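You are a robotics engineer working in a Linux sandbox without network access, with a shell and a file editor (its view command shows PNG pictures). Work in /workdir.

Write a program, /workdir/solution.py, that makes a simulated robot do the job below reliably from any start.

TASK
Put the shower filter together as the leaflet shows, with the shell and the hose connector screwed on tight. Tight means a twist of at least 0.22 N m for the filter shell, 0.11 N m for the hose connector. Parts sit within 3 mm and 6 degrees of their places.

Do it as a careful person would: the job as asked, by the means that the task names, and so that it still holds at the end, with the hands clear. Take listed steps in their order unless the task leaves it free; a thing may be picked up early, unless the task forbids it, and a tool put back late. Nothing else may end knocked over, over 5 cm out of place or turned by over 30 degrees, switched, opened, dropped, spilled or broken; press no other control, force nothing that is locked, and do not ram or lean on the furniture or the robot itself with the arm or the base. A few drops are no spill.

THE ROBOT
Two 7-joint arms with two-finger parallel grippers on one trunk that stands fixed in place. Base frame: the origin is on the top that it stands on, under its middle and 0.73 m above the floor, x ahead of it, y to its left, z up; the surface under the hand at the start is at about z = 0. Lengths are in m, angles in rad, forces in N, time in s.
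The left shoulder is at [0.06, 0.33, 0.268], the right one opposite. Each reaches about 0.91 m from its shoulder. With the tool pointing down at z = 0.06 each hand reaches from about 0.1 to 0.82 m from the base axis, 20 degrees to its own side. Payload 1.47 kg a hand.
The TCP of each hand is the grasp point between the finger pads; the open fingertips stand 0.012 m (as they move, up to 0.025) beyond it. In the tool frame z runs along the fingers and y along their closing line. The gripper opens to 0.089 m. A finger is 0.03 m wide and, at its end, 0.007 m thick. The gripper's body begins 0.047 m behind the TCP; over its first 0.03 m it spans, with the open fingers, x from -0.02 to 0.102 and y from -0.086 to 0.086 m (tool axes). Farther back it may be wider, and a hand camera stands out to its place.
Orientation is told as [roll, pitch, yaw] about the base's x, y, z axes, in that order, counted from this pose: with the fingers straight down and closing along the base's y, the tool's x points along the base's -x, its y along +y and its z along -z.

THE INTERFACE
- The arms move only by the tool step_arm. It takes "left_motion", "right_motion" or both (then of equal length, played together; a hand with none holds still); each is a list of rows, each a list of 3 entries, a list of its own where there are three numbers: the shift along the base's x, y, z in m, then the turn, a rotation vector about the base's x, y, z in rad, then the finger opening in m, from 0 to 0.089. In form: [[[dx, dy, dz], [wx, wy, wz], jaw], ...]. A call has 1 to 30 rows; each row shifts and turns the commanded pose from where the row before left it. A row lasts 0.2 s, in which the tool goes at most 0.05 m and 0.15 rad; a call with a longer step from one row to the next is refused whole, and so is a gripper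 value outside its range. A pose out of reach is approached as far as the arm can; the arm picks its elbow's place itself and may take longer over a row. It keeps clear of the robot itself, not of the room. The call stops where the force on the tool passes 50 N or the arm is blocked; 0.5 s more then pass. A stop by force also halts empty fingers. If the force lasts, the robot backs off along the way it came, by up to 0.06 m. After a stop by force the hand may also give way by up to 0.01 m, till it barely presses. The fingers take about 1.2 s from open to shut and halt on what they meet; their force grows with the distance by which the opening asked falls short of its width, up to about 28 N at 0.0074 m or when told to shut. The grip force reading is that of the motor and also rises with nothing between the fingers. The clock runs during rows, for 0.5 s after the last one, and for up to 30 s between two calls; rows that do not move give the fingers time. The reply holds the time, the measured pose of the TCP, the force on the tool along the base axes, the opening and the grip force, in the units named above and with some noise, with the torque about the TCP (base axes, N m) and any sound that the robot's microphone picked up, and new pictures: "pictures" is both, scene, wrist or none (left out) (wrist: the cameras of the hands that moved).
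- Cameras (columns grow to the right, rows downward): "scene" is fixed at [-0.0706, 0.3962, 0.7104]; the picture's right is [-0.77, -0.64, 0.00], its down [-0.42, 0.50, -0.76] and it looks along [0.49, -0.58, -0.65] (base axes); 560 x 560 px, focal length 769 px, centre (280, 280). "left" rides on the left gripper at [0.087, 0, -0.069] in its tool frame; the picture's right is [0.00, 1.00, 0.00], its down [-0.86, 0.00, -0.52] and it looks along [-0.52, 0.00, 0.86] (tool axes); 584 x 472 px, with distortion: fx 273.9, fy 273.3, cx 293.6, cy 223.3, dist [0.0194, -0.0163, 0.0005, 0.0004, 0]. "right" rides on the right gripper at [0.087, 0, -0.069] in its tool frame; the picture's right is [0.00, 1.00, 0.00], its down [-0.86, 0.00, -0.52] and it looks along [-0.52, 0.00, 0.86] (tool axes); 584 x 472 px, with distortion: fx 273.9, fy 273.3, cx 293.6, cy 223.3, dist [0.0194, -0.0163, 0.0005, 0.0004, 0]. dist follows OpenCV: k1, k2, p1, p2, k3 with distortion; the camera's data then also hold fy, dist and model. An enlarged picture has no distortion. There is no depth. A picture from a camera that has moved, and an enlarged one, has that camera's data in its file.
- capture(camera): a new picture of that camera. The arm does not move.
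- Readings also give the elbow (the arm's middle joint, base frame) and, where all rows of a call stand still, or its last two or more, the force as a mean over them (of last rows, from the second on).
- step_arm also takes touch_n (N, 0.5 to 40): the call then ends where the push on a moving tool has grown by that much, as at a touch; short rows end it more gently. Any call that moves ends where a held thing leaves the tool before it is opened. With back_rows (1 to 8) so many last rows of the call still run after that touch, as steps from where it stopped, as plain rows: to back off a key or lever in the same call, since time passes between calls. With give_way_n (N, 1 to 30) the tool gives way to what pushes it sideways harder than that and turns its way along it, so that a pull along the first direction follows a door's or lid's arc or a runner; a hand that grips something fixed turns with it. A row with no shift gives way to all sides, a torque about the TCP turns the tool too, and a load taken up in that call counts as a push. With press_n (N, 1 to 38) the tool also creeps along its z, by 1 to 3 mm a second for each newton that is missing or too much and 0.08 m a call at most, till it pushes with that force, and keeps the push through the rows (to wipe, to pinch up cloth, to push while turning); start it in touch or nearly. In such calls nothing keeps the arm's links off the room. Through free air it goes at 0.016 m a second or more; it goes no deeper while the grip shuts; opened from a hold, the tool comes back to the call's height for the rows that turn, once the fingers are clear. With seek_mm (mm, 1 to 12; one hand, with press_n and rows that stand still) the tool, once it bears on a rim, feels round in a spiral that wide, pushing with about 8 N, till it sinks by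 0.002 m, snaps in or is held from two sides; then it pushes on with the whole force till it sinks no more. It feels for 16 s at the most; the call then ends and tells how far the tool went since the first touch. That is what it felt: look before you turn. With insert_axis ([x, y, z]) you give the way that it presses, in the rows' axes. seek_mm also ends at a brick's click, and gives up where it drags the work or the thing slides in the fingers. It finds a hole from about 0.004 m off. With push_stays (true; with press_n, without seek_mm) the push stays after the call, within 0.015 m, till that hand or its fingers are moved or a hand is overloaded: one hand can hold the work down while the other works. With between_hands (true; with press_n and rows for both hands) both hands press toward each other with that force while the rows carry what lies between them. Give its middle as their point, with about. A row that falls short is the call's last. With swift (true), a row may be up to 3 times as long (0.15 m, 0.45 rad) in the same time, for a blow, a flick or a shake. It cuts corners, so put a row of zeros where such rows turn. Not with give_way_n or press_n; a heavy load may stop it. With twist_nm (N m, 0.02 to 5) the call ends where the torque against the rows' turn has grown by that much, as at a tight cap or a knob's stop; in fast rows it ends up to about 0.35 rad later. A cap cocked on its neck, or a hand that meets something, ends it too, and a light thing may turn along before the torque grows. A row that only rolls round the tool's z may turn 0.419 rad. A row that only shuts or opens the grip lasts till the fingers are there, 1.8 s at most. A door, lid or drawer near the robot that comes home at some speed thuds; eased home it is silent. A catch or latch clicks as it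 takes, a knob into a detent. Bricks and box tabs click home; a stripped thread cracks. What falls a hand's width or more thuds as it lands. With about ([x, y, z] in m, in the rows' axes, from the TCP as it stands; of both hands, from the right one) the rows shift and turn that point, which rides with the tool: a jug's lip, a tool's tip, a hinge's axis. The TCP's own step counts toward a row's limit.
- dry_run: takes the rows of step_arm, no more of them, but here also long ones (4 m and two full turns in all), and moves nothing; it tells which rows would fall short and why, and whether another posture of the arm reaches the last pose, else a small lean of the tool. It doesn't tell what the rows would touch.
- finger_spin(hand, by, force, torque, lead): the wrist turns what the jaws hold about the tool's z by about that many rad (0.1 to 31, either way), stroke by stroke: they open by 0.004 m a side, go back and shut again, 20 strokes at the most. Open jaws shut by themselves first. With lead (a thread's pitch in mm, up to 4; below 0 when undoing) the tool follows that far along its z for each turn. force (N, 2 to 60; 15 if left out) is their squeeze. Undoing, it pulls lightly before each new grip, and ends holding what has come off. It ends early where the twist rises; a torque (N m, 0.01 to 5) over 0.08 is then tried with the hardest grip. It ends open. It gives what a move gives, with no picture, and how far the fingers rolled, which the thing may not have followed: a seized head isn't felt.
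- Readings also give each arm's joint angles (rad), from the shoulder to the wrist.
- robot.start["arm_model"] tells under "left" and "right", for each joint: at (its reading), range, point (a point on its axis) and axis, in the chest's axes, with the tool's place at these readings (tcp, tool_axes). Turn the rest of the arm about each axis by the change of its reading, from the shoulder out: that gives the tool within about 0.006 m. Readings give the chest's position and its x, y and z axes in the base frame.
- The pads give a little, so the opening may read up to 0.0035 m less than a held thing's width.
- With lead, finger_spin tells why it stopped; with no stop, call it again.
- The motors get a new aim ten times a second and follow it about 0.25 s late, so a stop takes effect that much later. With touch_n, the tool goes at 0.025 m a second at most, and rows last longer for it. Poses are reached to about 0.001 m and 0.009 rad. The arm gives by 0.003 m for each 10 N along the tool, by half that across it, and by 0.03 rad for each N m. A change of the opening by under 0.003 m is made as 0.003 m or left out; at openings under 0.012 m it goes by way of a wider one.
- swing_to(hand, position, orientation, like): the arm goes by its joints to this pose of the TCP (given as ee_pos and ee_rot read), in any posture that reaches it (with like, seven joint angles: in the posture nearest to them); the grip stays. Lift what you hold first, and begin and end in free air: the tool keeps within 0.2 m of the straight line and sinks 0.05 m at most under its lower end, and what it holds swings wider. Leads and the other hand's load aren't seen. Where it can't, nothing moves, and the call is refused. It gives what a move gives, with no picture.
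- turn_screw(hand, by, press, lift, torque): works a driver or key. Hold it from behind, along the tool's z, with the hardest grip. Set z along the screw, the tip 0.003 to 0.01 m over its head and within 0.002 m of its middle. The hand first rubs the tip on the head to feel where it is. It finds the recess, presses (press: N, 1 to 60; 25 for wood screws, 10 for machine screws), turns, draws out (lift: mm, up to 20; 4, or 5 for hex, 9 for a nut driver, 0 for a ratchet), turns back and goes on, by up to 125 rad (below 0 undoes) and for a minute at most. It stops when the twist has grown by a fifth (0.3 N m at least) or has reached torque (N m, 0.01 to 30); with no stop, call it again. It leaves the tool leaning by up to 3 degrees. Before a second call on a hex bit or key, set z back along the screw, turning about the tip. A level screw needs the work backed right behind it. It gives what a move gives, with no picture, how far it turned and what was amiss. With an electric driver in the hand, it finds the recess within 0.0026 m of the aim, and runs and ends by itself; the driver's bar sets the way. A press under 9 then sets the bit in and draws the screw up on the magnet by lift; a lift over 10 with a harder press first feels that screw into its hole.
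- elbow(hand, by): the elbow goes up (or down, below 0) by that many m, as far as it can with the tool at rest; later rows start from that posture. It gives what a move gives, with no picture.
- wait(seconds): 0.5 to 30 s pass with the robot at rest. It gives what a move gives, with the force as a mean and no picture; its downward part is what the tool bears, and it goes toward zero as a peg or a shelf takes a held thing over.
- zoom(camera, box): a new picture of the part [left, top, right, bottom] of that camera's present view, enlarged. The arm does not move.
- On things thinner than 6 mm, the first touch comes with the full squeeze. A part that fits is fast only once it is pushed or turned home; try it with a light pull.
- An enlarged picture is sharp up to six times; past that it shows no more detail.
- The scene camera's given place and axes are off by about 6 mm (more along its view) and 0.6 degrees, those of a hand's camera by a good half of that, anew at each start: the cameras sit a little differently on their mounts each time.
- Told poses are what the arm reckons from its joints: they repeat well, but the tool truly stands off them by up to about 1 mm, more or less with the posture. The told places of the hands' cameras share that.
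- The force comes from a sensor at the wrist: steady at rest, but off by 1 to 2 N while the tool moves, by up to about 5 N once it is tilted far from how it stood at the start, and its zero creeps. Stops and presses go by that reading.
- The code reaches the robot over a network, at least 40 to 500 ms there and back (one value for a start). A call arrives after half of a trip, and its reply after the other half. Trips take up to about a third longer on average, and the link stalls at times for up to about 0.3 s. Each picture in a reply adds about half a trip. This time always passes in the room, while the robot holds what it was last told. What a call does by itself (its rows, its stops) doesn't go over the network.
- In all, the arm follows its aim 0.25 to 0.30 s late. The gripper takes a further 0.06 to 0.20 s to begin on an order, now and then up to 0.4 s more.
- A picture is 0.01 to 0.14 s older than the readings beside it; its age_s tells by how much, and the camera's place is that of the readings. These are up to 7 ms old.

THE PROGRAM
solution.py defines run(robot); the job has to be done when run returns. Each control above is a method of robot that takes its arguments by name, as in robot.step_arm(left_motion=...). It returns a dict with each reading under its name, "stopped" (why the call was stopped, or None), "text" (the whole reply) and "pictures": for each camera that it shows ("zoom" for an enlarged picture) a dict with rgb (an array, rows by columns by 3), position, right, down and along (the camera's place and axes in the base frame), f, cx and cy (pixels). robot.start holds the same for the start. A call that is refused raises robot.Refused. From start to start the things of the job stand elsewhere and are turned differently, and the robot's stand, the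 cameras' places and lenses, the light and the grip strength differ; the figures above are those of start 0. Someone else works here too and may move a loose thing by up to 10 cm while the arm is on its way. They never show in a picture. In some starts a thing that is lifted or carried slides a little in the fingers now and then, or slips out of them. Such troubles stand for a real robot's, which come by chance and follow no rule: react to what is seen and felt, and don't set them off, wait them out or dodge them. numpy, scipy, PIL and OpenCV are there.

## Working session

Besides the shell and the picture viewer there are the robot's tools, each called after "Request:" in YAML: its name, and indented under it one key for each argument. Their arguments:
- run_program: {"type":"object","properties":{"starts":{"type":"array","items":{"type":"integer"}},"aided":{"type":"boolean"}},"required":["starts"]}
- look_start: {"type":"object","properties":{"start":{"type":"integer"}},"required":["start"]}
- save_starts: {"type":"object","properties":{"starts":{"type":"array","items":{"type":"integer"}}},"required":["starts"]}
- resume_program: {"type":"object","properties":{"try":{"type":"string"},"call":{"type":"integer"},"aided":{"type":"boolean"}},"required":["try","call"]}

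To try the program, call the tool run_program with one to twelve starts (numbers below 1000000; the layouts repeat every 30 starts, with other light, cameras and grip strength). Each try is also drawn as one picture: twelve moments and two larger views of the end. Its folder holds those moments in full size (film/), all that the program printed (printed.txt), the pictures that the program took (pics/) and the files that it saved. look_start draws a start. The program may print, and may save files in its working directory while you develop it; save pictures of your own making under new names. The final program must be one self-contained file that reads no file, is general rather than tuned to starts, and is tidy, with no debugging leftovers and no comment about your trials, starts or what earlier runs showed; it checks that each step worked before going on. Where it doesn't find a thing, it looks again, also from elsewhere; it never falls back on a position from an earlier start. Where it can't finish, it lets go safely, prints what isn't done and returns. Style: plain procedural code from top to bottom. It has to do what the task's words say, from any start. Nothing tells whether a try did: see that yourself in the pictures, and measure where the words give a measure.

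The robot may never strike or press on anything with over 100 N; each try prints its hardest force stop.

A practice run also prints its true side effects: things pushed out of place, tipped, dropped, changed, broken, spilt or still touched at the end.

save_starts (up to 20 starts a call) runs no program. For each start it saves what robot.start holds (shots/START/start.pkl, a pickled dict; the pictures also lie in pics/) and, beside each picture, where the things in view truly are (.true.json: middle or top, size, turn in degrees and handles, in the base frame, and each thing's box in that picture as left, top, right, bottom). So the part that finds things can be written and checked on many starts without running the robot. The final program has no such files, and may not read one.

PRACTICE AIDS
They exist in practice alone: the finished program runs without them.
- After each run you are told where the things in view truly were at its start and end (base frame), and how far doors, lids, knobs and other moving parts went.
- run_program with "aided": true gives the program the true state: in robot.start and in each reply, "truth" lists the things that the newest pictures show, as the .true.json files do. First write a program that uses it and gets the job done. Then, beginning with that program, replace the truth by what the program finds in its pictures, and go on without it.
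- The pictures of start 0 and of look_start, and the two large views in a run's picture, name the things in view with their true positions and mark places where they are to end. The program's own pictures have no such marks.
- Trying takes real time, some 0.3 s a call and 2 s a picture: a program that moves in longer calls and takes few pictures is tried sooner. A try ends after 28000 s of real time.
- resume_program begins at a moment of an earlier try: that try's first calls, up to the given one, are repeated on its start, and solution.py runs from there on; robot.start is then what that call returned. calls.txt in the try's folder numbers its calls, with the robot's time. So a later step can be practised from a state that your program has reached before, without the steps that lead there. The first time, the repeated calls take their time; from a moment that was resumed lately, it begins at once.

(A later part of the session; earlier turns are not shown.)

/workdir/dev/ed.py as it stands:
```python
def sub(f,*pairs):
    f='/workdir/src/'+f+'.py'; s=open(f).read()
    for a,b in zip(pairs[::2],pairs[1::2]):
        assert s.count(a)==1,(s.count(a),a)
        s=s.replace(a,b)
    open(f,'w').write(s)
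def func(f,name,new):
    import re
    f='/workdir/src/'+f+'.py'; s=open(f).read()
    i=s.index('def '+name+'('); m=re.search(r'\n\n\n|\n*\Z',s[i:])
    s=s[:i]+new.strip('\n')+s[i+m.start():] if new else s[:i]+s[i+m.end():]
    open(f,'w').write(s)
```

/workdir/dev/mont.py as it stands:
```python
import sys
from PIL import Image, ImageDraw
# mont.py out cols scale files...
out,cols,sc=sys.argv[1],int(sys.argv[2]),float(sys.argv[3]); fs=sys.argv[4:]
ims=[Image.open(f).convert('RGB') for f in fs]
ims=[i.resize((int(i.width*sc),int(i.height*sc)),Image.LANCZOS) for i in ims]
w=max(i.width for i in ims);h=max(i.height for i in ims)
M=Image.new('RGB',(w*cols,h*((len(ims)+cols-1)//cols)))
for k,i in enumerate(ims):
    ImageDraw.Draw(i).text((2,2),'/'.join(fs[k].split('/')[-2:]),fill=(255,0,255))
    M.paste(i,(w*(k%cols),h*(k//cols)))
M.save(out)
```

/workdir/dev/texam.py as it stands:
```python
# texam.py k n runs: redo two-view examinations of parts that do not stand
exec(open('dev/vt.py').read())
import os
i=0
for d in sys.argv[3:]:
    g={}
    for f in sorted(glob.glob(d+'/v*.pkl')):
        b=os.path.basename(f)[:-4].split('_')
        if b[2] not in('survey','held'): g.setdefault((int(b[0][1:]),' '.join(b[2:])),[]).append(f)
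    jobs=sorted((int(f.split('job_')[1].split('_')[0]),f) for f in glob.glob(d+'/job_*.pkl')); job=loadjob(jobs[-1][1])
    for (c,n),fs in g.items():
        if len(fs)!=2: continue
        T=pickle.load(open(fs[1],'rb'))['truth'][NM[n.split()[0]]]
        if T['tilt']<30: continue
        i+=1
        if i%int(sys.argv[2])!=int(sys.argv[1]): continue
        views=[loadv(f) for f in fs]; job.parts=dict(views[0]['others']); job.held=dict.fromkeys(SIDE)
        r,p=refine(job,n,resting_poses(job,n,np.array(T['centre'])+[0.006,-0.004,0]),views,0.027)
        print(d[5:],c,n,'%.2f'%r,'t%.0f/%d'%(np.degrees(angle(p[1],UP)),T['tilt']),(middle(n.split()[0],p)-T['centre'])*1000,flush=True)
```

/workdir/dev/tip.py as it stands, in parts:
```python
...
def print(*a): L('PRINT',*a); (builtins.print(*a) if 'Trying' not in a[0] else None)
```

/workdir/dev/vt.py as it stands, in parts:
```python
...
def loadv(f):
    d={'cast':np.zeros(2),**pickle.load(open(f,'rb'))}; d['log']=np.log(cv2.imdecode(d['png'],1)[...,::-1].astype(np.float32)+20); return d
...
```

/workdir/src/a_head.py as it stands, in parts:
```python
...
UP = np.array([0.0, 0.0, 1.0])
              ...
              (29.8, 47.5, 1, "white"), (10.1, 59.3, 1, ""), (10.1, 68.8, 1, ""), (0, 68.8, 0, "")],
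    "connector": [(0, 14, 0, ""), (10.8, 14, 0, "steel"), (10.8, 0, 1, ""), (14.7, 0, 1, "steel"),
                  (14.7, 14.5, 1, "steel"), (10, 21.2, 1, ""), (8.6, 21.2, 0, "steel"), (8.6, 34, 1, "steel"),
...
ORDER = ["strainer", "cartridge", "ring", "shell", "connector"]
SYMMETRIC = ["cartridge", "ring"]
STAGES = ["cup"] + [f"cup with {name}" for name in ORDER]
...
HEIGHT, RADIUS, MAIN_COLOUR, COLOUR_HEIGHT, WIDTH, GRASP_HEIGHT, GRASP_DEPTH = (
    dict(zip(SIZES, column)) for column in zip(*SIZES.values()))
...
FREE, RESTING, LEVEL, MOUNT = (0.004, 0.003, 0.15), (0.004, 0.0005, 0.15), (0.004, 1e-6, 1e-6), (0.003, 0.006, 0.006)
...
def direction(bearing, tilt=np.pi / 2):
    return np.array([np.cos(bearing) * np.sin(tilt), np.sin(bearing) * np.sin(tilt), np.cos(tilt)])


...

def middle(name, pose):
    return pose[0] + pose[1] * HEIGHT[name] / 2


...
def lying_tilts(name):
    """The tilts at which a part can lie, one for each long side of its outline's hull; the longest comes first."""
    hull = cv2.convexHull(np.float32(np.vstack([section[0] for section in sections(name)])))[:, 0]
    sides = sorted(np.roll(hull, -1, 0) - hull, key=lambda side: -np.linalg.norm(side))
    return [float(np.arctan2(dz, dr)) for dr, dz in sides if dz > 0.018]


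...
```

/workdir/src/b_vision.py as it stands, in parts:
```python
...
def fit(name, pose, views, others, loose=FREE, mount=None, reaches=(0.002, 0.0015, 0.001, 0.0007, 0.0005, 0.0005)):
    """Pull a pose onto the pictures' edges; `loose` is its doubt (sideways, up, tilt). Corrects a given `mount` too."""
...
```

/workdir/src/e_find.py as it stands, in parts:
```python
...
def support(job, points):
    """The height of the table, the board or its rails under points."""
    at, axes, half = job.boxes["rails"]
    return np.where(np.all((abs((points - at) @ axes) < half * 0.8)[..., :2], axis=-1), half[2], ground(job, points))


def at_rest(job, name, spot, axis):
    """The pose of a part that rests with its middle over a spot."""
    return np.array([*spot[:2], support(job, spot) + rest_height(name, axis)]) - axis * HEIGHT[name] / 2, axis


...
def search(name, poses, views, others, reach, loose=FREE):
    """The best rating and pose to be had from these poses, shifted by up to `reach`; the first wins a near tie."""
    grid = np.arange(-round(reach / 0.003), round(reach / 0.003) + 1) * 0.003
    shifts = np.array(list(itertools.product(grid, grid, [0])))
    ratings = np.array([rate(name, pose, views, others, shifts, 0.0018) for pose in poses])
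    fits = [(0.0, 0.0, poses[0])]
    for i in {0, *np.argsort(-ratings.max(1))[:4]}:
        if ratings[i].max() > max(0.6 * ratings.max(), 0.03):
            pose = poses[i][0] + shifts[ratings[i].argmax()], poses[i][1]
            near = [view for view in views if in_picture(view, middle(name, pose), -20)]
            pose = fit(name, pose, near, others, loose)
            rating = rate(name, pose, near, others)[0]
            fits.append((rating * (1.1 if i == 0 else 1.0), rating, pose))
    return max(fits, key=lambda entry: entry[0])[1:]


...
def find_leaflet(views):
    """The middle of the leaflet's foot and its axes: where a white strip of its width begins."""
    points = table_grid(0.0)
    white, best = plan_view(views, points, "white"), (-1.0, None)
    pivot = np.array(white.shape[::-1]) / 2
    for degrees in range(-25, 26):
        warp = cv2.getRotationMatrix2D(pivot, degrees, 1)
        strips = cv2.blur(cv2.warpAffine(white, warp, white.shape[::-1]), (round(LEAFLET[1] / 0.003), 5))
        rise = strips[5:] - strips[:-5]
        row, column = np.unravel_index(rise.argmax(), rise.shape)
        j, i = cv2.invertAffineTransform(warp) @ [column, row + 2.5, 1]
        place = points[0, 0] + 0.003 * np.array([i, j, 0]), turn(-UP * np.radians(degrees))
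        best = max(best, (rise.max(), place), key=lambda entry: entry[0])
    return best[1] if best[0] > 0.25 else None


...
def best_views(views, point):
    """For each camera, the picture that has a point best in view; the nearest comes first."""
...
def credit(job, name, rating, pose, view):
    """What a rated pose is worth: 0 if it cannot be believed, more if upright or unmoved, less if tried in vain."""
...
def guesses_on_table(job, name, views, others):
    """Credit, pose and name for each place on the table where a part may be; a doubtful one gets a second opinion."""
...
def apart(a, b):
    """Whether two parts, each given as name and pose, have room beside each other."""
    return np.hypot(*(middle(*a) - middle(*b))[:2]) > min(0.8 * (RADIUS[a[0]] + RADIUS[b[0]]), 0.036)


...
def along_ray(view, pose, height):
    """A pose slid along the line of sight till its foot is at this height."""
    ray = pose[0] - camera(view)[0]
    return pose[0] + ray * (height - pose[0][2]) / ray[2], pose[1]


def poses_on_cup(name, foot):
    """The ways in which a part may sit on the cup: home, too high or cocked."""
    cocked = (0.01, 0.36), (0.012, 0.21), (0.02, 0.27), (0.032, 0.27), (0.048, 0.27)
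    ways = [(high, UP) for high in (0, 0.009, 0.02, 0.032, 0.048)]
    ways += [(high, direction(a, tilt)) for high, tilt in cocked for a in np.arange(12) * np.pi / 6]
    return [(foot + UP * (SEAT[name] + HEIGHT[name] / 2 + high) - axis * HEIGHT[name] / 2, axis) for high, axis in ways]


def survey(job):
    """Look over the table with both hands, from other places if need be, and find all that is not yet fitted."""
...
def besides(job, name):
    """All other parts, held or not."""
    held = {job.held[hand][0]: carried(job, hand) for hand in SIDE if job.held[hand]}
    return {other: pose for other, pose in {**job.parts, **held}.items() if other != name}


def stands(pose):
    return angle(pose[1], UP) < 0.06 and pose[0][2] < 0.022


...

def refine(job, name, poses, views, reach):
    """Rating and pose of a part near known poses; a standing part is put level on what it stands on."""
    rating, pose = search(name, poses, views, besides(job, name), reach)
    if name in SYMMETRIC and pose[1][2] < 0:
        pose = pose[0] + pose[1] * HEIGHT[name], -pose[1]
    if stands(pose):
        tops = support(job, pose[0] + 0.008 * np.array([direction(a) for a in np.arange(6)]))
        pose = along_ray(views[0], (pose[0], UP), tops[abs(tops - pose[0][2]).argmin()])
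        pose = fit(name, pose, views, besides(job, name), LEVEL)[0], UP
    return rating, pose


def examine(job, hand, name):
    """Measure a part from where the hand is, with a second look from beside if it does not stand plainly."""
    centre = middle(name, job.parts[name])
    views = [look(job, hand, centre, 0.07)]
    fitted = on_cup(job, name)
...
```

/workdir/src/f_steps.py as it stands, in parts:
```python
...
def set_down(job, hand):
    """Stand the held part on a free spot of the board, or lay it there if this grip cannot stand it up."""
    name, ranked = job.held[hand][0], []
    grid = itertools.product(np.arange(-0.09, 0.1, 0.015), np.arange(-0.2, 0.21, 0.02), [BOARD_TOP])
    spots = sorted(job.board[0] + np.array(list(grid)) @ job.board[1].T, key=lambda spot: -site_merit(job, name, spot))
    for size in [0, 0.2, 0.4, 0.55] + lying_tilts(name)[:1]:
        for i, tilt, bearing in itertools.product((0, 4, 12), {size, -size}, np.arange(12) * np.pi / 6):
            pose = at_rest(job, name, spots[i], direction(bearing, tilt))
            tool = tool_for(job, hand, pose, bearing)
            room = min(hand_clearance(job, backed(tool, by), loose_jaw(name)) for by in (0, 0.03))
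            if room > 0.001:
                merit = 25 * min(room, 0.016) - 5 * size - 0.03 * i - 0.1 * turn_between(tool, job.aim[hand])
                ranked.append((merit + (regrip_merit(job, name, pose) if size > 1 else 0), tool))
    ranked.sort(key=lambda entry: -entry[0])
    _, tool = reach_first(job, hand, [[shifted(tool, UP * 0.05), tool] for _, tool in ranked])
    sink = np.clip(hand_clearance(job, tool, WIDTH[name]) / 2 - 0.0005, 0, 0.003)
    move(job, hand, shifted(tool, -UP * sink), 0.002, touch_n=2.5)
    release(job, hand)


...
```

```bash
cd /workdir && python dev/mont.py /tmp/m.png 3 0.7 $(ls runs/052_start102/v0564_*connector.jpg runs/052_start102/v0752_*connector.jpg | head -3); cat dev/vt.py; dev/ev 052_start102 757 1048 | cut -c1-200 | head -60
```

```text
import pickle,glob,sys,time
for f in sorted(glob.glob('/workdir/src/[a-z]_*.py')): exec(compile(open(f).read(),f,'exec'))
np.set_printoptions(precision=2,suppress=True,linewidth=170)
NM={'cup':'filter cup','strainer':'strainer','cartridge':'pleated cartridge','ring':'sealing ring','shell':'filter shell','connector':'hose connector'}
def tdict(t):
    if not t: return {}
    return {x['name']:x for x in (t if isinstance(t,list) else t['things'])}
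def draw(view,bodies,others={}):
    im=(np.exp(view['log'])-20).clip(0,255).astype(np.uint8)[...,::-1].copy()
    for n,p in bodies.items():
        for u in seen_edges(n,p,view,{**others,**bodies},0.002)[1]: cv2.circle(im,(int(u[0]*16),int(u[1]*16)),14,(255,0,255),-1,cv2.LINE_AA,4)
    return im
def mont(ims,cols,sc,out='/tmp/a.png'):
    ims=[cv2.resize(i,(int(584*sc),int(474*sc)),interpolation=cv2.INTER_AREA) for i in ims]
    while len(ims)%cols: ims.append(ims[0]*0)
    cv2.imwrite(out,np.vstack([np.hstack(ims[i:i+cols]) for i in range(0,len(ims),cols)]))
import json
def start_views(s):
    st=pickle.load(open(f'/workdir/shots/{s}/start.pkl','rb')); T={}; out=[]
    for c in ('scene','left','right'): T.update(tdict(json.load(open(f'/workdir/shots/{s}/pics/000_{c}.true.json'))))
    for h in ('left','right'):
        job=SimpleNamespace(reply=st); out.append(make_view(st['pictures'][h],tool_of(job,h),0.089,np.zeros(6),np.zeros(2)))
    return out,T,st
def tpose(T,n): return np.array(T[NM[n]]['centre'])-UP*HEIGHT[n]/2,UP
def loadv(f):
    d={'cast':np.zeros(2),**pickle.load(open(f,'rb'))}; d['log']=np.log(cv2.imdecode(d['png'],1)[...,::-1].astype(np.float32)+20); return d
def loadjob(f):
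    job=SimpleNamespace(**{'missed':[],'dead_ends':dict.fromkeys(SIDE,0),'cast':{h:np.zeros(2) for h in SIDE},**pickle.load(open(f,'rb'))}); return job
 757 1680 HELD connector 0.59 [260.6 266.4 68.5] tilt 103.2 err[-0.3 -1.2 0.6] t109 d[-2.5 -0.6 0.4] was [261.6 267.1 70.9] tilt 109.8 err[0.8 0.1 1.0
 757 1680 set_down left
 761 1692 .step_ l touch=2.5 [327.0 35.2 41.6] [0.00 -0.24 -2.10] F[-0.5 0.6 1.5] M[-0.08 -0.06 -0.01] w29.3 g28 conn[317 17 32] y5 t37 cup[242 -61 38
 764 1695 SEE connector 0.62 1 [323.0 28.1 10.0] tilt 0.0 err[-0.0 0.1 -0.5] t0
 764 1695 take connector
 769 1706 SEE connector 0.46 1 [323.0 28.0 10.0] tilt 0.0 err[0.0 0.0 -0.5] t0
 770 1706 SEE cup with shell 0.81 1 [241.5 -61.8 10.0] tilt 0.0 err[-0.5 -0.8 0.0] t0
 772 1712 .step_ r touch=4 [322.8 28.5 37.5] [2.62] F[-0.3 -0.3 -0.2] M[0.02 -0.04 -0.01] w43.5 g0 conn[323 28 28] y12 t0 cup[242 -61 38] y-165 t0
 775 1716 HELD connector 0.56 [323.3 28.0 61.1] tilt 0.9 err[0.6 -0.1 0.6] t0 d[0.1 -0.5 -0.8] was [323.0 27.6 60.3] tilt 0.0 err[0.0 -0.4 -0.2] t0
 775 1716 put_on right connector
 776 1720 PRINT Trying again: the right arm was stopped on its way (stopped: the held thing left the tool; the commanded pose is now the measured one)
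 788 1734 FOUND cup with shell [241.2 -62.0 10.1] tilt 0.2 err[-0.7 -0.9 0.1] t0
 788 1734 FOUND connector [306.9 10.6 27.8] tilt 104.1 err[-0.0 0.1 0.5] t109
 788 1734 add_part connector
 788 1734 take connector
 792 1771 SEE connector 0.32 1 [308.6 11.7 29.5] tilt 109.1 err[0.6 0.4 0.7] t109
 795 1775 SEE connector 0.34 2 [308.3 12.1 29.4] tilt 111.3 err[0.1 1.0 0.1] t109
 796 1775 SEE cup with shell 0.81 1 [242.0 -60.6 10.0] tilt 0.0 err[-0.0 0.4 0.0] t0
 798 1781 .step_ l touch=4 [321.5 1.9 46.5] [0.00 0.89 -0.67] F[-0.4 0.3 1.4] M[-0.13 -0.14 -0.06] w43.5 g0 conn[321 1 23] y15 t109 cup[242 -61 38] y-
 801 1785 HELD connector 0.48 [308.9 12.4 77.7] tilt 107.5 err[0.9 -0.1 -0.5] t109 d[-1.3 0.5 0.3] was [308.1 12.4 78.9] tilt 111.3 err[-0.1 0.3 -0.4]
 801 1785 set_down left
 805 1797 .step_ l touch=2.5 [296.5 28.6 39.2] [-0.01 -0.43 -0.52] F[-1.7 0.6 1.8] M[0.07 -0.09 0.01] w29.9 g28 conn[315 17 33] y122 t33 cup[242 -61 3
 808 1800 SEE connector 0.53 1 [304.1 23.8 10.0] tilt 0.0 err[1.1 0.8 -0.5] t0
 808 1800 take connector
 811 1804 SEE connector 0.45 1 [303.4 23.8 10.0] tilt 0.0 err[0.4 0.8 -0.5] t0
 812 1804 SEE cup with shell 0.77 1 [241.4 -60.8 10.0] tilt 0.0 err[-0.6 0.2 0.0] t0
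 814 1809 .step_ l touch=4 [303.2 24.0 37.1] [-0.26] F[-0.8 -0.1 0.9] M[0.00 -0.11 -0.03] w44.1 g0 conn[303 23 28] y130 t0 cup[242 -61 38] y-165 t0
 817 1813 HELD connector 0.62 [303.5 23.8 60.7] tilt 1.0 err[-0.8 0.7 1.2] t0 d[-0.1 -0.0 -1.0] was [303.4 23.8 59.7] tilt 0.0 err[-0.6 0.8 0.2] t0
 817 1813 put_on left connector
 827 1826 PRINT Trying again: the left arm was stopped on its way (stopped: the held thing left the tool; the commanded pose is now the measured one).
 839 1840 FOUND cup with shell [241.8 -58.4 10.2] tilt 0.6 err[-0.3 2.9 0.2] t0
 839 1840 FOUND connector [321.0 -151.5 27.9] tilt 104.9 err[-1.1 4.9 0.4] t109
 839 1840 calibrate right
 842 1866 SEE cup with shell 0.82 1 [245.2 -62.3 10.0] tilt 0.0 err[3.2 -1.3 0.0] t0
 844 1869 SEE cup with shell 0.83 1 [243.5 -57.8 10.0] tilt 0.0 err[1.5 3.2 0.0] t0
 846 1872 SEE cup with shell 0.83 1 [242.1 -58.2 10.0] tilt 0.0 err[0.1 2.8 0.0] t0
 848 1875 SEE cup with shell 0.76 1 [238.7 -60.9 10.0] tilt 0.0 err[-3.3 0.1 0.0] t0
 850 1878 SEE cup with shell 0.87 1 [238.6 -63.9 10.0] tilt 0.0 err[-3.4 -2.9 0.0] t0
 852 1880 SEE cup with shell 0.80 1 [239.3 -63.3 10.0] tilt 0.0 err[-2.7 -2.3 0.0] t0
 852 1880 MOUNT [2.8 0.8 4.6 2.4 0.8 2.2]
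 852 1880 add_part connector
 852 1880 take connector
 859 1893 SEE connector 0.28 1 [321.1 -154.5 26.3] tilt 106.3 err[-1.7 0.6 -1.6] t109
 862 1897 SEE connector 0.35 2 [321.6 -154.4 26.8] tilt 106.2 err[-1.2 0.5 -1.1] t109
 863 1897 SEE cup with shell 0.00 1 [241.2 -60.8 10.0] tilt 0.0 err[-0.8 0.2 0.0] t0
 865 1902 .step_ r touch=4 [317.3 -151.3 45.9] [0.00 0.35 2.65] F[-0.3 -0.1 -0.1] M[0.00 -0.04 0.01] w44.4 g0 conn[308 -147 23] y81 t109 cup[242 -61 3
 868 1906 HELD connector 0.33 [319.7 -152.9 76.1] tilt 107.9 err[-2.3 1.4 -2.3] t109 d[-2.0 -1.2 -0.1] was [320.8 -154.8 76.7] tilt 106.2 err[-1.0 0.1
 868 1906 set_down right
 869 1909 PRINT Trying again: the right arm was stopped on its way (stopped: the held thing left the tool; the commanded pose is now the measured one)
 881 1921 FOUND cup with shell [241.5 -62.6 10.2] tilt 0.4 err[-0.4 -1.5 0.2] t0
 881 1921 FOUND connector [338.4 -182.4 28.0] tilt 105.2 err[-0.5 0.2 0.4] t109
 881 1921 add_part connector
 881 1921 take connector
 885 1951 SEE connector 0.32 1 [339.4 -181.0 26.3] tilt 105.0 err[0.1 0.4 -1.2] t109
 888 1955 SEE connector 0.36 2 [339.6 -180.5 26.6] tilt 105.5 err[0.2 0.6 -1.0] t109
 895 1971 .step_ r touch=4 [328.6 -178.6 46.1] [0.00 0.64 2.90] F[-0.3 -0.3 -0.2] M[0.02 -0.05 0.04] w44.4 g0 conn[323 -177 23] y127 t109 cup[242 -61 
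 898 1974 HELD connector 0.41 [337.7 -180.5 74.8] tilt 105.4 err[-2.7 0.6 -2.8] t109 d[-2.7 0.4 0.4] was [339.7 -180.6 76.7] tilt 105.5 err[-0.7 0.5 -
 898 1974 set_down right
 906 1991 .step_ r touch=2.5 [313.8 21.5 49.8] [0.00 0.67 -1.05] F[0.0 -1.2 0.8] M[0.09 0.00 -0.05] w28.7 g28 conn[316 18 25] y-89 t118 cup[242 -61 38
 909 1995 SEE connector 0.29 1 [307.4 34.1 25.7] tilt 103.7 err[0.3 -0.4 -1.4] t109
```

View /tmp/m.png

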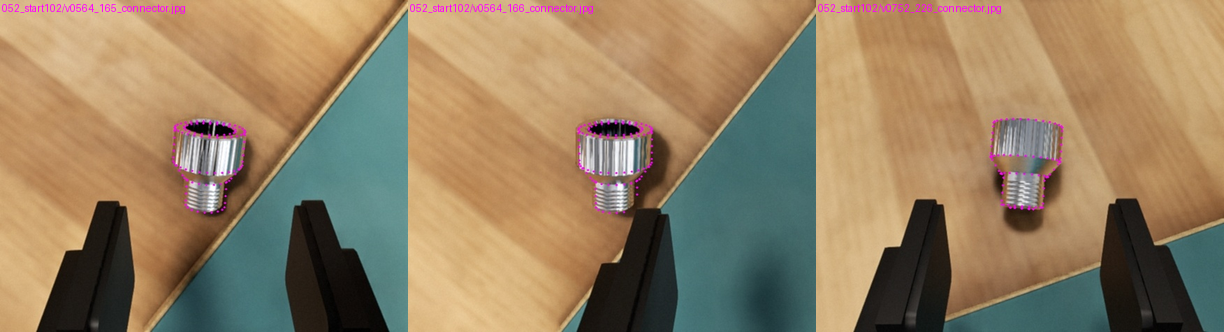

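```bash
cd /workdir && (python dev/texam.py 0 2 runs/052_start* > /tmp/e0_old.txt 2>&1 & python dev/texam.py 1 2 runs/052_start* > /tmp/e1_old.txt 2>&1; wait) && cat > /tmp/ed1.py <<'EOF'
exec(open('/workdir/dev/ed.py').read())
sub('a_head','(10.8, 0, 1, ""), (14.7, 0, 1, "steel")','(10.8, 0, 1, "steel"), (14.7, 0, 1, "steel")')
func('e_find','refine','''
def refine(job, name, poses, views, reach):
    """Rating and pose of a part near known poses; a part that stands or lies is put on what it rests on."""
    others = besides(job, name)
    rating, pose = search(name, poses, views, others, reach)
    if name in SYMMETRIC and pose[1][2] < 0:
        pose = pose[0] + pose[1] * HEIGHT[name], -pose[1]
    lowest = at_rest(job, name, middle(name, pose), pose[1])[0][2]
    if stands(pose):
        tops = support(job, pose[0] + 0.008 * np.array([direction(a) for a in np.arange(6)]))
        pose = along_ray(views[0], (pose[0], UP), tops[abs(tops - pose[0][2]).argmin()])
        pose = fit(name, pose, views, others, LEVEL)[0], UP
    elif abs(pose[0][2] - lowest) < 0.004:
        pose = fit(name, along_ray(views[0], pose, lowest), views, others, RESTING)
    return rating, pose
''')
EOF
python /tmp/ed1.py && (python dev/texam.py 0 2 runs/052_start* > /tmp/e0_new.txt 2>&1 & python dev/texam.py 1 2 runs/052_start* > /tmp/e1_new.txt 2>&1; wait); cat /tmp/e?_old.txt > /tmp/o.txt; cat /tmp/e?_new.txt | cut -d' ' -f4- > /tmp/n.txt; paste /tmp/o.txt /tmp/n.txt | sort -k3,3 -k1,1 | cut -c10-
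```

```text
100 176 cartridge 0.59 t89/90 [-0.22  0.26  0.67]	0.59 t89/90 [-0.26  0.25  0.8 ]
101 322 cartridge 0.61 t90/90 [ 0.37 -0.88 -0.4 ]	0.61 t90/90 [ 0.31 -0.84  0.06]
102 199 cartridge 0.50 t90/90 [ 0.19  0.81 -0.17]	0.50 t91/90 [ 0.25 -0.05 -0.03]
102 252 cartridge 0.55 t0/180 [0.51 3.34 0.  ]	0.55 t0/180 [0.51 3.34 0.  ]
102 299 cartridge 0.61 t90/90 [-0.28  0.15 -1.24]	0.61 t90/90 [-0.26  0.05 -0.21]
103 208 cartridge 0.61 t88/90 [-0.22  0.18 -0.41]	0.61 t87/90 [-0.5   0.12  0.64]
103 291 cartridge 0.18 t16/180 [-12.48   3.   -27.11]	0.18 t15/180 [-12.2    2.47 -27.45]
104 165 cartridge 0.52 t89/90 [ 0.25  0.66 -0.83]	0.52 t91/90 [ 0.41  0.34 -0.26]
104 205 cartridge 0.20 t18/180 [  1.69   4.05 -26.36]	0.20 t19/180 [  0.87   3.19 -26.83]
105 179 cartridge 0.65 t88/90 [ 0.18  0.84 -0.34]	0.65 t88/90 [0.17 1.   0.57]
105 220 cartridge 0.25 t17/180 [  2.15  -0.68 -26.22]	0.25 t17/180 [  2.68  -0.67 -27.21]
100 515 connector 0.41 t110/109 [-0.08 -1.04 -0.12]	0.41 t109/109 [ 0.47 -1.32  0.63]
101 736 connector 0.54 t112/109 [-1.13  0.54 -0.67]	0.54 t114/109 [-1.12 -0.1   0.89]
102 564 connector 0.34 t105/109 [ 0.   -1.41 -1.69]	0.34 t104/109 [-0.12 -1.44  0.34]
102 585 connector 0.35 t105/109 [-0.08 -1.43 -1.76]	0.35 t104/109 [-0.13 -1.62  0.41]
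102 606 connector 0.35 t105/109 [-0.13 -1.43 -2.07]	0.35 t104/109 [-0.28 -1.44  0.43]
102 636 connector 0.36 t105/109 [-0.27 -1.28 -2.3 ]	0.36 t103/109 [-0.07 -1.79  0.39]
102 673 connector 0.00 t0/109 [ 6.  -4.   4.5]	0.00 t0/109 [ 6.  -4.   4.5]
102 707 connector 0.34 t104/109 [-0.27 -1.24 -1.77]	0.34 t103/109 [-0.35 -1.3   0.46]
102 728 connector 0.35 t105/109 [-0.23 -1.27 -1.64]	0.35 t104/109 [-0.32 -1.46  0.34]
102 752 connector 0.45 t109/109 [ 0.93 -0.43  1.15]	0.45 t110/109 [ 1.07 -0.28  0.74]
102 795 connector 0.34 t111/109 [-0.05  1.07 -0.33]	0.34 t111/109 [0.28 0.7  1.04]
102 862 connector 0.32 t106/109 [-1.05  0.99 -1.41]	0.32 t106/109 [-1.18  0.29  0.11]
102 888 connector 0.35 t107/109 [ 0.3   0.44 -0.44]	0.35 t108/109 [0.33 0.36 0.15]
102 912 connector 0.31 t104/109 [-0.21 -1.32  1.22]	0.31 t104/109 [-0.37 -1.32  0.65]
102 918 connector 0.42 t108/109 [-0.68 -0.54 -0.32]	0.42 t108/109 [-0.19 -0.89  0.38]
103 1007 connector 0.42 t110/109 [-0.33  1.69 -0.64]	0.42 t110/109 [0.07 0.9  0.53]
103 541 connector 0.17 t104/180 [-4.89  2.05 -4.24]	0.37 t179/180 [-0.   -0.21 -0.42]
103 560 connector 0.17 t108/180 [-4.37  2.72 -4.54]	0.36 t179/180 [ 0.09  0.37 -0.45]
103 579 connector 0.16 t21/180 [-2.8   1.73  3.85]	0.34 t179/180 [ 0.23 -0.48 -0.28]
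103 598 connector 0.00 t0/180 [ 6.  -4.  -0.5]	0.00 t0/180 [ 6.  -4.  -0.5]
103 629 connector 0.15 t21/180 [3.05 5.18 2.56]	0.35 t179/180 [-0.2  -1.13 -0.31]
103 648 connector 0.15 t22/180 [-2.4   5.34  2.83]	0.33 t180/180 [ 0.64 -0.36 -0.66]
103 667 connector 0.00 t0/180 [ 6.  -4.  -0.5]	0.00 t0/180 [ 6.  -4.  -0.5]
103 686 connector 0.00 t0/180 [ 6.  -4.  -0.5]	0.00 t0/180 [ 6.  -4.  -0.5]
103 705 connector 0.21 t21/180 [-2.13  4.19  3.6 ]	0.30 t179/180 [ 0.08  0.01 -0.63]
103 738 connector 0.29 t21/180 [0.17 2.45 3.74]	0.29 t22/180 [0.37 2.54 3.68]
103 796 connector 0.15 t21/180 [-0.19 -1.24  4.4 ]	0.39 t180/180 [-1.31  0.26 -0.13]
103 830 connector 0.26 t4/180 [ 3.01  1.36 -0.05]	0.26 t4/180 [2.91 1.17 0.34]
103 887 connector 0.28 t24/180 [6.3  5.46 3.23]	0.32 t179/180 [-0.75 -0.27 -0.45]
103 930 connector 0.21 t23/180 [-5.52  4.66  4.88]	0.31 t179/180 [-0.77  0.35 -0.38]
103 978 connector 0.33 t25/180 [-7.17  2.46  3.5 ]	0.33 t27/180 [-7.07  2.48  4.08]
104 473 connector 0.39 t110/109 [ 0.41 -0.18  0.05]	0.39 t110/109 [ 0.68 -0.04  0.7 ]
105 493 connector 0.41 t108/109 [ 0.63  1.   -0.5 ]	0.41 t108/109 [0.71 1.5  0.24]
100 467 cup with shell 0.19 t17/90 [-7.33 -5.26 -0.55]	with shell 0.19 t17/90 [-6.7  -4.5   2.99]
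100 489 cup with shell 0.33 t84/90 [-0.86 -0.04 -1.42]	with shell 0.33 t83/90 [-1.58 -0.75 -0.78]
101 148 cup 0.62 t90/90 [-0.58  0.4  -0.14]	0.62 t90/90 [-0.57  0.39 -0.15]
102 106 cup 0.69 t68/68 [-0.12 -0.46 -0.27]	0.69 t68/68 [-0.08 -0.57 -0.05]
103 91 cup 0.76 t68/68 [-0.51  0.09  0.29]	0.76 t68/68 [-0.54  0.08  0.37]
104 79 cup 0.68 t68/68 [-0.33  0.16 -0.01]	0.68 t68/68 [-0.34  0.11  0.19]
105 97 cup 0.76 t68/68 [-0.29  0.34 -0.21]	0.76 t68/68 [-0.27  0.49  0.01]
100 315 shell 0.73 t125/125 [ 0.68 -0.02  0.42]	0.73 t125/125 [0.57 0.17 0.64]
101 586 shell 0.70 t90/90 [ 0.3   0.55 -0.17]	0.70 t90/90 [ 0.29  0.56 -0.13]
102 437 shell 0.68 t90/90 [ 0.24 -0.39  0.46]	0.68 t90/90 [ 0.31 -0.32  0.25]
103 408 shell 0.83 t132/133 [0.35 0.89 0.53]	0.83 t132/133 [0.34 0.79 0.65]
104 343 shell 0.63 t134/133 [-0.45 -0.07 -0.31]	0.63 t133/133 [-0.42  0.09  0.33]
105 339 shell 0.60 t133/133 [0.38 0.59 0.15]	0.60 t133/133 [0.46 0.54 0.46]
105 359 shell 0.69 t89/90 [-0.82  0.38  0.5 ]	0.69 t90/90 [-0.87  0.26  0.58]
105 371 shell 0.76 t90/90 [-1.03  0.37  0.66]	0.76 t90/90 [-1.04  0.35  0.7 ]
101 180 strainer 0.66 t113/112 [-0.04 -0.42  0.42]	0.66 t113/112 [ 0.03 -0.42  0.06]
101 194 strainer 0.74 t113/112 [-0.47  0.25  0.63]	0.74 t113/112 [-0.38  0.3   0.02]
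101 206 strainer 0.21 t113/112 [-0.48 -0.77 -1.93]	0.21 t113/112 [-0.63  0.25 -0.92]
101 229 strainer 0.68 t113/112 [-0.03  0.11 -1.21]	0.68 t113/112 [-0.1   0.05 -0.57]
```

```bash
cd /workdir && W=200 dev/lg 052_start100 425 470 | cut -c1-200; cat dev/tsurvey.py
```

```text
 425 926 .swing r [386.1 52.4 180.0] [2.62] F[0.1 0.8 -0.1] M[-0.08 -0.01 -0.01] w29.5 g28 conn[386 52 170] y66 t0 cup[265 10 38] y-30 t0
 426 929 .swing r [339.9 -220.5 179.9] [0.08 -0.22 -3.04] F[0.0 0.3 -0.3] M[-0.02 -0.01 -0.01] w29.5 g28 conn[338 -221 170] y102 t14 cup[265 10 38] y-30 t0
 427 930 .swing r [340.2 -220.0 180.2] [-0.24 -0.41 -2.33] F[0.3 0.4 -0.6] M[-0.02 0.04 0.00] w29.5 g28 conn[336 -221 171] y136 t27 cup[265 10 38] y-30 t0
 428 932 .swing r [339.4 -219.5 180.5] [-0.69 -0.13 -1.67] F[0.2 0.8 -1.0] M[-0.05 0.10 0.02] w29.5 g28 conn[333 -220 173] y175 t40 cup[265 10 38] y-30 t0
 429 934 .swing r [340.2 -219.7 180.0] [-0.81 0.53 -1.27] F[0.4 0.5 -1.0] M[0.00 0.15 -0.01] w29.5 g28 conn[333 -218 174] y-130 t53 cup[265 10 38] y-30 t0
 430 936 .swing r [379.8 -294.7 179.4] [0.01 1.15 -0.33] F[-0.1 0.1 -1.0] M[0.04 0.12 -0.07] w29.5 g28 conn[371 -292 176] y-107 t66 cup[265 10 38] y-30 t0
 431 937 .swing r [379.8 -294.8 86.5] [0.01 1.15 -0.34] F[0.2 0.6 -0.6] M[0.00 0.12 0.01] w29.5 g28 conn[371 -292 83] y-107 t66 cup[265 10 38] y-30 t0
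 432 940 .step_ r touch=3 [379.2 -294.9 36.5] [0.00 1.15 -0.34] F[0.2 0.1 -1.0] M[0.05 0.16 -0.06] w29.5 g28 conn[371 -292 33] y-107 t66 cup[265 10 38] y-30 t0
 434 943 STATE tipped connector
 434 943 survey
 445 956 find_parts
 445 956 find_parts -> cpu 16.5
 445 956 CAST [-0.03 0.05] [-0.01 0.02]
 445 956 FOUND cup with shell [265.5 7.8 10.1] tilt 0.2 err[0.5 -2.1 0.1] t0
 445 956 FOUND connector [276.3 -1.0 112.6] tilt 4.0 err[-108.8 293.1 117.1] t109
 445 956 add_part connector
 445 956 take cup with shell
 449 980 SEE cup with shell 0.79 1 [264.9 9.3 10.0] tilt 0.0 err[-0.1 -0.7 -0.0] t0
 450 980 SEE connector 0.21 1 [294.4 14.3 113.6] tilt 5.0 err[-92.5 308.1 118.0] t109
 452 987 .step_ r touch=4 [261.4 12.6 97.6] [-0.00 -0.45 -0.79] F[0.8 0.5 -0.1] M[-0.03 0.07 -0.06] w72.7 g0 conn[386 -295 13] y-113 t109 cup[265 10 38] y-30 t0
 453 989 .step_ r [261.5 13.1 98.1] [-0.00 -0.45 -0.79] F[0.8 0.7 0.0] M[-0.07 0.07 -0.06] w58.8 g28 conn[386 -295 13] y-113 t109 cup[265 10 38] y-30 t0
 454 991 .step_ r [262.1 11.7 147.6] [-0.00 -0.45 -0.79] F[1.1 -0.1 -2.6] M[0.02 0.07 -0.07] w58.8 g27 conn[386 -295 13] y-113 t109 cup[265 8 88] y-30 t0
 455 991 HELD cup with shell 0.65 [265.1 8.9 59.8] tilt 0.3 err[0.2 -0.2 -0.2] t0 d[1.0 0.3 -0.8] was [265.7 7.8 59.5] tilt 0.2 err[0.6 -1.2 -0.5] t0
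 455 991 set_down right
 455 991 travel -> False cpu 4.5
 455 991 travel -> False cpu 4.6
 455 991 travel -> False cpu 4.8
 455 991 travel -> False cpu 5.3
 455 991 travel -> False cpu 6.5
 455 991 travel -> False cpu 5.3
 455 991 travel -> False cpu 5.0
 455 991 travel -> False cpu 5.5
 455 991 travel -> False cpu 6.5
 455 991 travel -> False cpu 4.6
 455 991 travel -> False cpu 8.9
 455 991 travel -> False cpu 4.4
 455 991 travel -> False cpu 6.1
 455 991 travel -> False cpu 4.5
 455 991 travel -> False cpu 7.1
 455 991 travel -> False cpu 4.5
 455 991 travel -> False cpu 6.9
 455 991 travel -> False cpu 5.4
 455 991 travel -> False cpu 6.2
 455 991 travel -> False cpu 5.6
 455 991 travel -> False cpu 6.0
 455 991 travel -> False cpu 5.4
 455 991 travel -> False cpu 6.0
 455 991 travel -> False cpu 5.9
 455 991 travel -> False cpu 6.1
 455 991 travel -> False cpu 8.2
 455 991 travel -> False cpu 5.8
 455 991 travel -> False cpu 6.9
 455 991 travel -> False cpu 6.6
 455 991 travel -> False cpu 6.4
 455 991 travel -> False cpu 5.5
 455 991 travel -> False cpu 5.0
 455 991 travel -> False cpu 5.0
 455 991 travel -> False cpu 8.3
 455 991 travel -> False cpu 5.5
 455 991 travel -> False cpu 5.6
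 455 991 travel -> False cpu 6.0
 455 991 travel -> False cpu 6.7
 455 991 travel -> False cpu 6.0
 455 991 travel -> False cpu 6.4
 455 991 travel -> False cpu 1.5
 455 991 travel -> False cpu 4.3
 455 991 travel -> False cpu 4.9
 455 991 travel -> False cpu 7.9
 455 991 travel -> False cpu 5.1
 455 991 travel -> False cpu 5.5
 455 991 travel -> False cpu 4.8
 455 991 travel -> False cpu 5.5
 455 991 travel -> False cpu 5.5
 455 991 travel -> False cpu 6.0
 455 991 travel -> False cpu 4.5
 455 991 travel -> False cpu 0.0
 455 991 travel -> False cpu 5.5
 455 991 travel -> False cpu 5.4
 455 991 travel -> False cpu 5.6
 455 991 travel -> False cpu 5.5
 455 991 travel -> False cpu 6.0
 455 991 travel -> False cpu 5.2
 455 991 travel -> False cpu 6.2
 455 991 travel -> False cpu 6.7
 455 991 travel -> False cpu 5.5
 455 991 travel -> False cpu 6.2
 455 991 travel -> False cpu 6.3
 455 991 travel -> False cpu 6.0
 455 991 travel -> False cpu 8.0
 455 991 travel -> False cpu 5.8
 455 991 travel -> False cpu 5.5
 455 991 travel -> False cpu 6.1
 455 991 travel -> False cpu 9.0
 455 991 travel -> False cpu 5.5
 455 991 travel -> False cpu 5.5
 455 991 travel -> False cpu 5.8
 455 991 travel -> False cpu 6.8
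 455 991 travel -> False cpu 5.5
 455 991 travel -> False cpu 6.4
 455 991 travel -> False cpu 5.1
 455 991 travel -> False cpu 5.5
 455 991 travel -> False cpu 5.9
 455 991 travel -> False cpu 6.7
 455 991 travel -> False cpu 0.0
 455 991 travel -> False cpu 0.0
 455 991 travel -> False cpu 5.0
 455 991 travel -> False cpu 4.7
 455 991 travel -> False cpu 5.9
 455 991 travel -> False cpu 0.0
 455 991 travel -> False cpu 8.2
 455 991 travel -> False cpu 8.4
 455 991 travel -> False cpu 5.1
 455 991 travel -> False cpu 6.4
 455 991 travel -> False cpu 5.3
 455 991 travel -> False cpu 5.8
 455 991 travel -> False cpu 4.5
 455 991 travel -> False cpu 5.2
 455 991 travel -> False cpu 6.3
 455 991 travel -> False cpu 0.0
 455 991 travel -> False cpu 6.0
 455 991 travel -> False cpu 6.6
 455 991 travel -> False cpu 6.3
 455 991 travel -> False cpu 0.0
 455 991 travel -> False cpu 5.9
 455 991 travel -> False cpu 6.6
 456 1023 .swing r [240.6 35.0 148.0] [-0.00 -0.45 -0.79] F[0.6 0.6 -2.6] M[-0.02 0.07 -0.06] w58.8 g27 conn[386 -295 13] y-113 t109 cup[244 32 88] y-30 t0
 457 1024 .swing r [234.6 82.9 148.3] [-0.28 -0.31 -1.32] F[0.0 1.0 -3.3] M[-0.11 0.00 -0.01] w58.8 g28 conn[386 -295 13] y-113 t109 cup[218 83 90] y-67 t17
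 458 1026 .swing r [251.2 94.8 148.4] [-0.13 -0.29 -1.96] F[0.1 0.6 -2.8] M[-0.07 -0.02 0.00] w58.8 g27 conn[386 -295 13] y-113 t109 cup[246 102 89] y-100 t11
 459 1028 .swing r [315.3 52.4 149.3] [-0.01 0.10 -2.62] F[-0.6 0.4 -2.6] M[-0.05 -0.06 -0.02] w58.8 g27 conn[386 -295 13] y-113 t109 cup[339 66 95] y-132 t31
 460 1029 .swing r [311.4 46.1 149.4] [-0.01 0.10 -2.62] F[0.8 0.6 -2.9] M[-0.08 0.14 0.00] w58.8 g27 conn[386 -295 13] y-113 t109 cup[335 60 95] y-132 t31
 460 1029 travel -> True cpu 6.4
 461 1035 .step_ r touch=2.5 [311.5 46.0 98.6] [-0.01 0.10 -2.62] F[0.3 0.0 -2.3] M[0.01 0.06 -0.01] w58.8 g28 conn[386 -295 13] y-113 t109 cup[335 60 45] y-132 t31 row 27: TOUCH
 464 1038 SEE cup with shell 0.10 1 [309.9 48.3 10.0] tilt 0.0 err[8.9 -1.7 -2.0] t90
 467 1042 SEE cup with shell 0.15 2 [297.2 47.6 10.0] tilt 0.0 err[-3.8 -2.4 -2.0] t90
 467 1042 PRINT Trying again: the cup with shell is not where it was seen.
 467 1042 let_go
# tsurvey.py run...: redo every survey station of runs offline and compare with the truth
exec(open('dev/vt.py').read())
import re,os
for d in sys.argv[1:]:
    groups={}
    for f in sorted(glob.glob(d+'/v*survey.pkl'),key=lambda f:int(f.split('_')[-2])): groups.setdefault(int(os.path.basename(f)[1:5]),[]).append(f)
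    jobs=sorted((int(f.split('job_')[1].split('_')[0]),f) for f in glob.glob(d+'/job_*.pkl'))
    for c,fs in list(groups.items())[:int(os.environ.get("N",99))]:
        job=loadjob([f for n,f in jobs+[(9999,jobs[-1][1])] if n>=c][0]); M={}; job.parts={}
        views=[loadv(f) for f in fs]
        for v in views: v['mount']=M.setdefault(v['tool'][0][1]>0,v['mount'])
        for a,b in zip(views[::2],views[1::2]): b['cast']=a['cast']; balance([a,b])
        G=[]; t=time.process_time(); found=find_parts(job,views,G); T=views[-1]['truth']; out=[]
        for n in [STAGES[job.stage]]+ORDER[job.stage:]:
            b=n.split()[0]
            if n not in found: out.append(n+' MISSING'); continue
            if NM[b] not in T: continue
            e=np.linalg.norm(middle(b,found[n])-T[NM[b]]['centre'])*1000; tl=np.degrees(angle(found[n][1],UP))
            r=[g[0] for g in G if g[1] is found[n]][0]
            fg=[g for g in G if g[2]==n and np.linalg.norm(middle(n,g[1])-middle(n,found[n]))>0.04 and all(apart((n,g[1]),b) for b in found.items() if b[0]!=n)]
            fg=max(fg+[(0,)],key=lambda g:g[0])
            if fg[0]>0.4*r: out.append('%s r%.2f rival %.2f %s'%(n,r,fg[0],fg[1][0]*1000))
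            if e>9 or abs(tl-T[NM[b]]['tilt'])>12: out.append('%s r%.2f e%.0f t%.0f/%d'%(n,r,e,tl,T[NM[b]]['tilt']))
        print(d[5:],c,'stage',job.stage,*[v['cast'] for v in views[::2]],'%.0fs'%(time.process_time()-t),'; '.join(out),flush=True)
```

```bash
cd /workdir && cat > dev/tphantom.py <<'EOF'
exec(open('dev/vt.py').read())
import os
for d in sys.argv[1:]:
    groups={}
    for f in sorted(glob.glob(d+'/v*survey.pkl'),key=lambda f:int(f.split('_')[-2])): groups.setdefault(int(os.path.basename(f)[1:5]),[]).append(f)
    k=0
    for c,fs in list(groups.items())[::-1]:
        B=pickle.load(open(fs[0],'rb'))['bodies']
        n=[n for n in B if n in STAGES[4:]]
        if not n or k>2: continue
        k+=1; M={}
        views=[loadv(f) for f in fs]
        for v in views: v['mount']=M.setdefault(v['tool'][0][1]>0,v['mount'])
        foot=B[n[0]][0]; out=[]
        for view in best_views(views,foot):
            r,p=search('connector',poses_on_cup('connector',foot),[view],{STAGES[4]:B[n[0]]},0.009,RESTING)
            rs=[search(s,[(foot,UP)],[view],{},0.009,RESTING) for s in STAGES[4:]]
            f2=max(rs,key=lambda x:x[0])[1]
            r2,p2=search('connector',poses_on_cup('connector',f2[0]),[view],{STAGES[4]:f2},0.0,RESTING)
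            out.append('r%.2f off%.0f | bare %.2f full %.2f | r2 %.2f off%.0f   '%(r,1000*np.hypot(*(middle('connector',p)-foot)[:2]),rs[0][0],rs[1][0],r2,1000*np.hypot(*(middle('connector',p2)-f2[0])[:2])))
        print(d[5:],c,n[0][9:12],*out,flush=True)
EOF
(python dev/tphantom.py runs/052_start* > /tmp/p0.txt 2>&1 & python dev/tphantom.py runs/049_start* > /tmp/p1.txt 2>&1; wait); cat /tmp/p?.txt | sort -k3,3
```

```text
049_start121 375 con r0.46 off1 | bare 0.64 full 0.67 | r2 0.46 off1    r0.53 off2 | bare 0.75 full 0.76 | r2 0.55 off1   
049_start124 403 con r0.49 off1 | bare 0.55 full 0.60 | r2 0.49 off1    r0.42 off2 | bare 0.60 full 0.62 | r2 0.42 off0   
049_start132 351 con r0.46 off1 | bare 0.55 full 0.60 | r2 0.46 off1    r0.52 off4 | bare 0.70 full 0.73 | r2 0.52 off1   
049_start168 514 con r0.47 off1 | bare 0.49 full 0.56 | r2 0.48 off1    r0.50 off3 | bare 0.66 full 0.68 | r2 0.50 off1   
049_start170 341 con r0.46 off1 | bare 0.55 full 0.59 | r2 0.45 off1    r0.59 off4 | bare 0.68 full 0.72 | r2 0.56 off0   
049_start175 359 con r0.46 off1 | bare 0.39 full 0.47 | r2 0.45 off1    r0.51 off5 | bare 0.58 full 0.62 | r2 0.52 off1   
049_start177 386 con r0.47 off0 | bare 0.73 full 0.74 | r2 0.47 off0    r0.61 off4 | bare 0.51 full 0.57 | r2 0.52 off3   
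049_start46 364 con r0.51 off1 | bare 0.70 full 0.70 | r2 0.49 off1    r0.54 off2 | bare 0.70 full 0.74 | r2 0.55 off2   
052_start100 642 con r0.53 off0 | bare 0.62 full 0.65 | r2 0.53 off0    r0.54 off1 | bare 0.71 full 0.72 | r2 0.55 off1   
052_start101 865 con r0.51 off0 | bare 0.61 full 0.64 | r2 0.51 off0    r0.52 off3 | bare 0.70 full 0.72 | r2 0.52 off1   
052_start102 1042 con r0.41 off1 | bare 0.65 full 0.65 | r2 0.41 off1    r0.50 off5 | bare 0.59 full 0.62 | r2 0.50 off1   
052_start103 1137 con r0.45 off1 | bare 0.45 full 0.49 | r2 0.45 off1    r0.51 off1 | bare 0.71 full 0.70 | r2 0.51 off1   
052_start104 618 con r0.55 off1 | bare 0.72 full 0.73 | r2 0.54 off1    r0.51 off3 | bare 0.71 full 0.72 | r2 0.52 off1   
052_start105 609 con r0.44 off1 | bare 0.31 full 0.40 | r2 0.44 off1    r0.50 off3 | bare 0.62 full 0.65 | r2 0.48 off2   
049_start168 299 she r0.30 off13 | bare 0.58 full 0.47 | r2 0.09 off1    r0.15 off9 | bare 0.70 full 0.48 | r2 0.05 off1   
049_start168 325 she r0.33 off15 | bare 0.66 full 0.50 | r2 0.09 off2    r0.12 off12 | bare 0.71 full 0.49 | r2 0.04 off1   
052_start100 445 she r0.26 off15 | bare 0.76 full 0.56 | r2 0.09 off1    r0.30 off15 | bare 0.74 full 0.54 | r2 0.07 off0   
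052_start100 479 she r0.23 off10 | bare 0.05 full 0.08 | r2 0.22 off4    r0.00 off0 | bare 0.02 full 0.00 | r2 0.00 off0   
052_start101 732 she r0.22 off13 | bare 0.64 full 0.50 | r2 0.07 off1    r0.14 off10 | bare 0.77 full 0.52 | r2 0.05 off2   
052_start102 839 she r0.24 off14 | bare 0.72 full 0.53 | r2 0.10 off0    r0.12 off10 | bare 0.68 full 0.48 | r2 0.05 off1   
052_start102 881 she r0.15 off7 | bare 0.75 full 0.53 | r2 0.08 off3    r0.09 off13 | bare 0.70 full 0.47 | r2 0.05 off3   
052_start103 1000 she r0.14 off13 | bare 0.41 full 0.33 | r2 0.08 off0    r0.15 off10 | bare 0.73 full 0.50 | r2 0.06 off2   
052_start103 942 she r0.12 off9 | bare 0.50 full 0.41 | r2 0.08 off3    r0.29 off8 | bare 0.70 full 0.63 | r2 0.18 off0   
052_start104 466 she r0.24 off15 | bare 0.82 full 0.58 | r2 0.06 off0    r0.18 off9 | bare 0.75 full 0.56 | r2 0.09 off2   
052_start105 486 she r0.42 off8 | bare 0.44 full 0.44 | r2 0.21 off1    r0.14 off9 | bare 0.63 full 0.45 | r2 0.04 off3   
```

```bash
cd /workdir && cat > /tmp/ed2.py <<'EOF'
exec(open('/workdir/dev/ed.py').read())
func('e_find','find_parts','''
def guesses_on_cup(job, views, cup):
    """Credit and pose of the next part, should it be on the cup already; the cup is found anew in each picture."""
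    name, stages = ORDER[job.stage], STAGES[job.stage:job.stage + 2]
    for view in best_views(views, cup[0]):
        _, under = best_of(search(stage, [cup], [view], {}, 0.009, RESTING) for stage in stages)
        rating, pose = search(name, poses_on_cup(name, under[0]), [view], {stages[0]: under}, 0.003, RESTING)
        yield credit(job, name, rating, pose, view), shifted(pose, cup[0] - under[0]), "on the cup"


def find_parts(job, views, guesses):
    """The likeliest pose of each part, from earlier guesses and these pictures; a place goes to one part only."""
    cup, loose, found, worths = STAGES[job.stage], ORDER[job.stage:], {}, {}
    for group in (STAGES[job.stage:job.stage + 2] + ["cartridge", "shell"], ["ring", "strainer", "connector"]):
        names = [name for name in group if name in STAGES + loose]
        guesses += [guess for name in names for guess in guesses_on_table(job, name, views, found)]
        for worth, pose, name in sorted(guesses, key=lambda guess: -guess[0]):
            part = cup if name in STAGES else name
            if name in names and part not in found and worth > 0 and all(apart((name, pose), b) for b in found.items()):
                found[part], worths[part] = pose, worth
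    if loose and cup in found:
        guesses += guesses_on_cup(job, views, found[cup])
        worth, pose, _ = best_of(guess for guess in guesses if guess[2] == "on the cup")
        if worth > worths.get(loose[0], 0):
            found[loose[0]] = pose
    return found
''')
sub('a_head','''def middle(name, pose):''','''def best_of(entries):
    """The entry whose first item is the greatest."""
    return max(entries, key=lambda entry: entry[0])


def shifted(pose, by):
    return pose[0] + by, pose[1]


def middle(name, pose):''')
func('d_move','shifted','')
sub('e_find','return max(fits, key=lambda entry: entry[0])[1:]','return best_of(fits)[1:]',
 'best = max(best, (rise.max(), place), key=lambda entry: entry[0])','best = best_of([best, (rise.max(), place)])')
sub('f_steps','''    for size in [0, 0.2, 0.4, 0.55] + lying_tilts(name)[:1]:
''','''    righting = [size for size in (0, 0.2, 0.4, 0.55) if np.tan(size) * HEIGHT[name] < 0.043]
    for size in righting + lying_tilts(name)[:1]:
''')
EOF
python /tmp/ed2.py && (python dev/tsurvey.py runs/052_start10[012] runs/049_start168 > /tmp/s0.txt 2>&1 & timeout 570 python dev/tsurvey.py runs/052_start10[345] > /tmp/s1.txt 2>&1; wait) ; cat /tmp/s?.txt | sed 's/\[[^]]*\] \[[^]]*\] //' | grep -v "s $" | cut -c1-170; cat /tmp/s?.txt | wc -l
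```

```text
Still running in the background as job /tmp/bash_jobs.1000/0ee9350fef35 (pid 7281).
```

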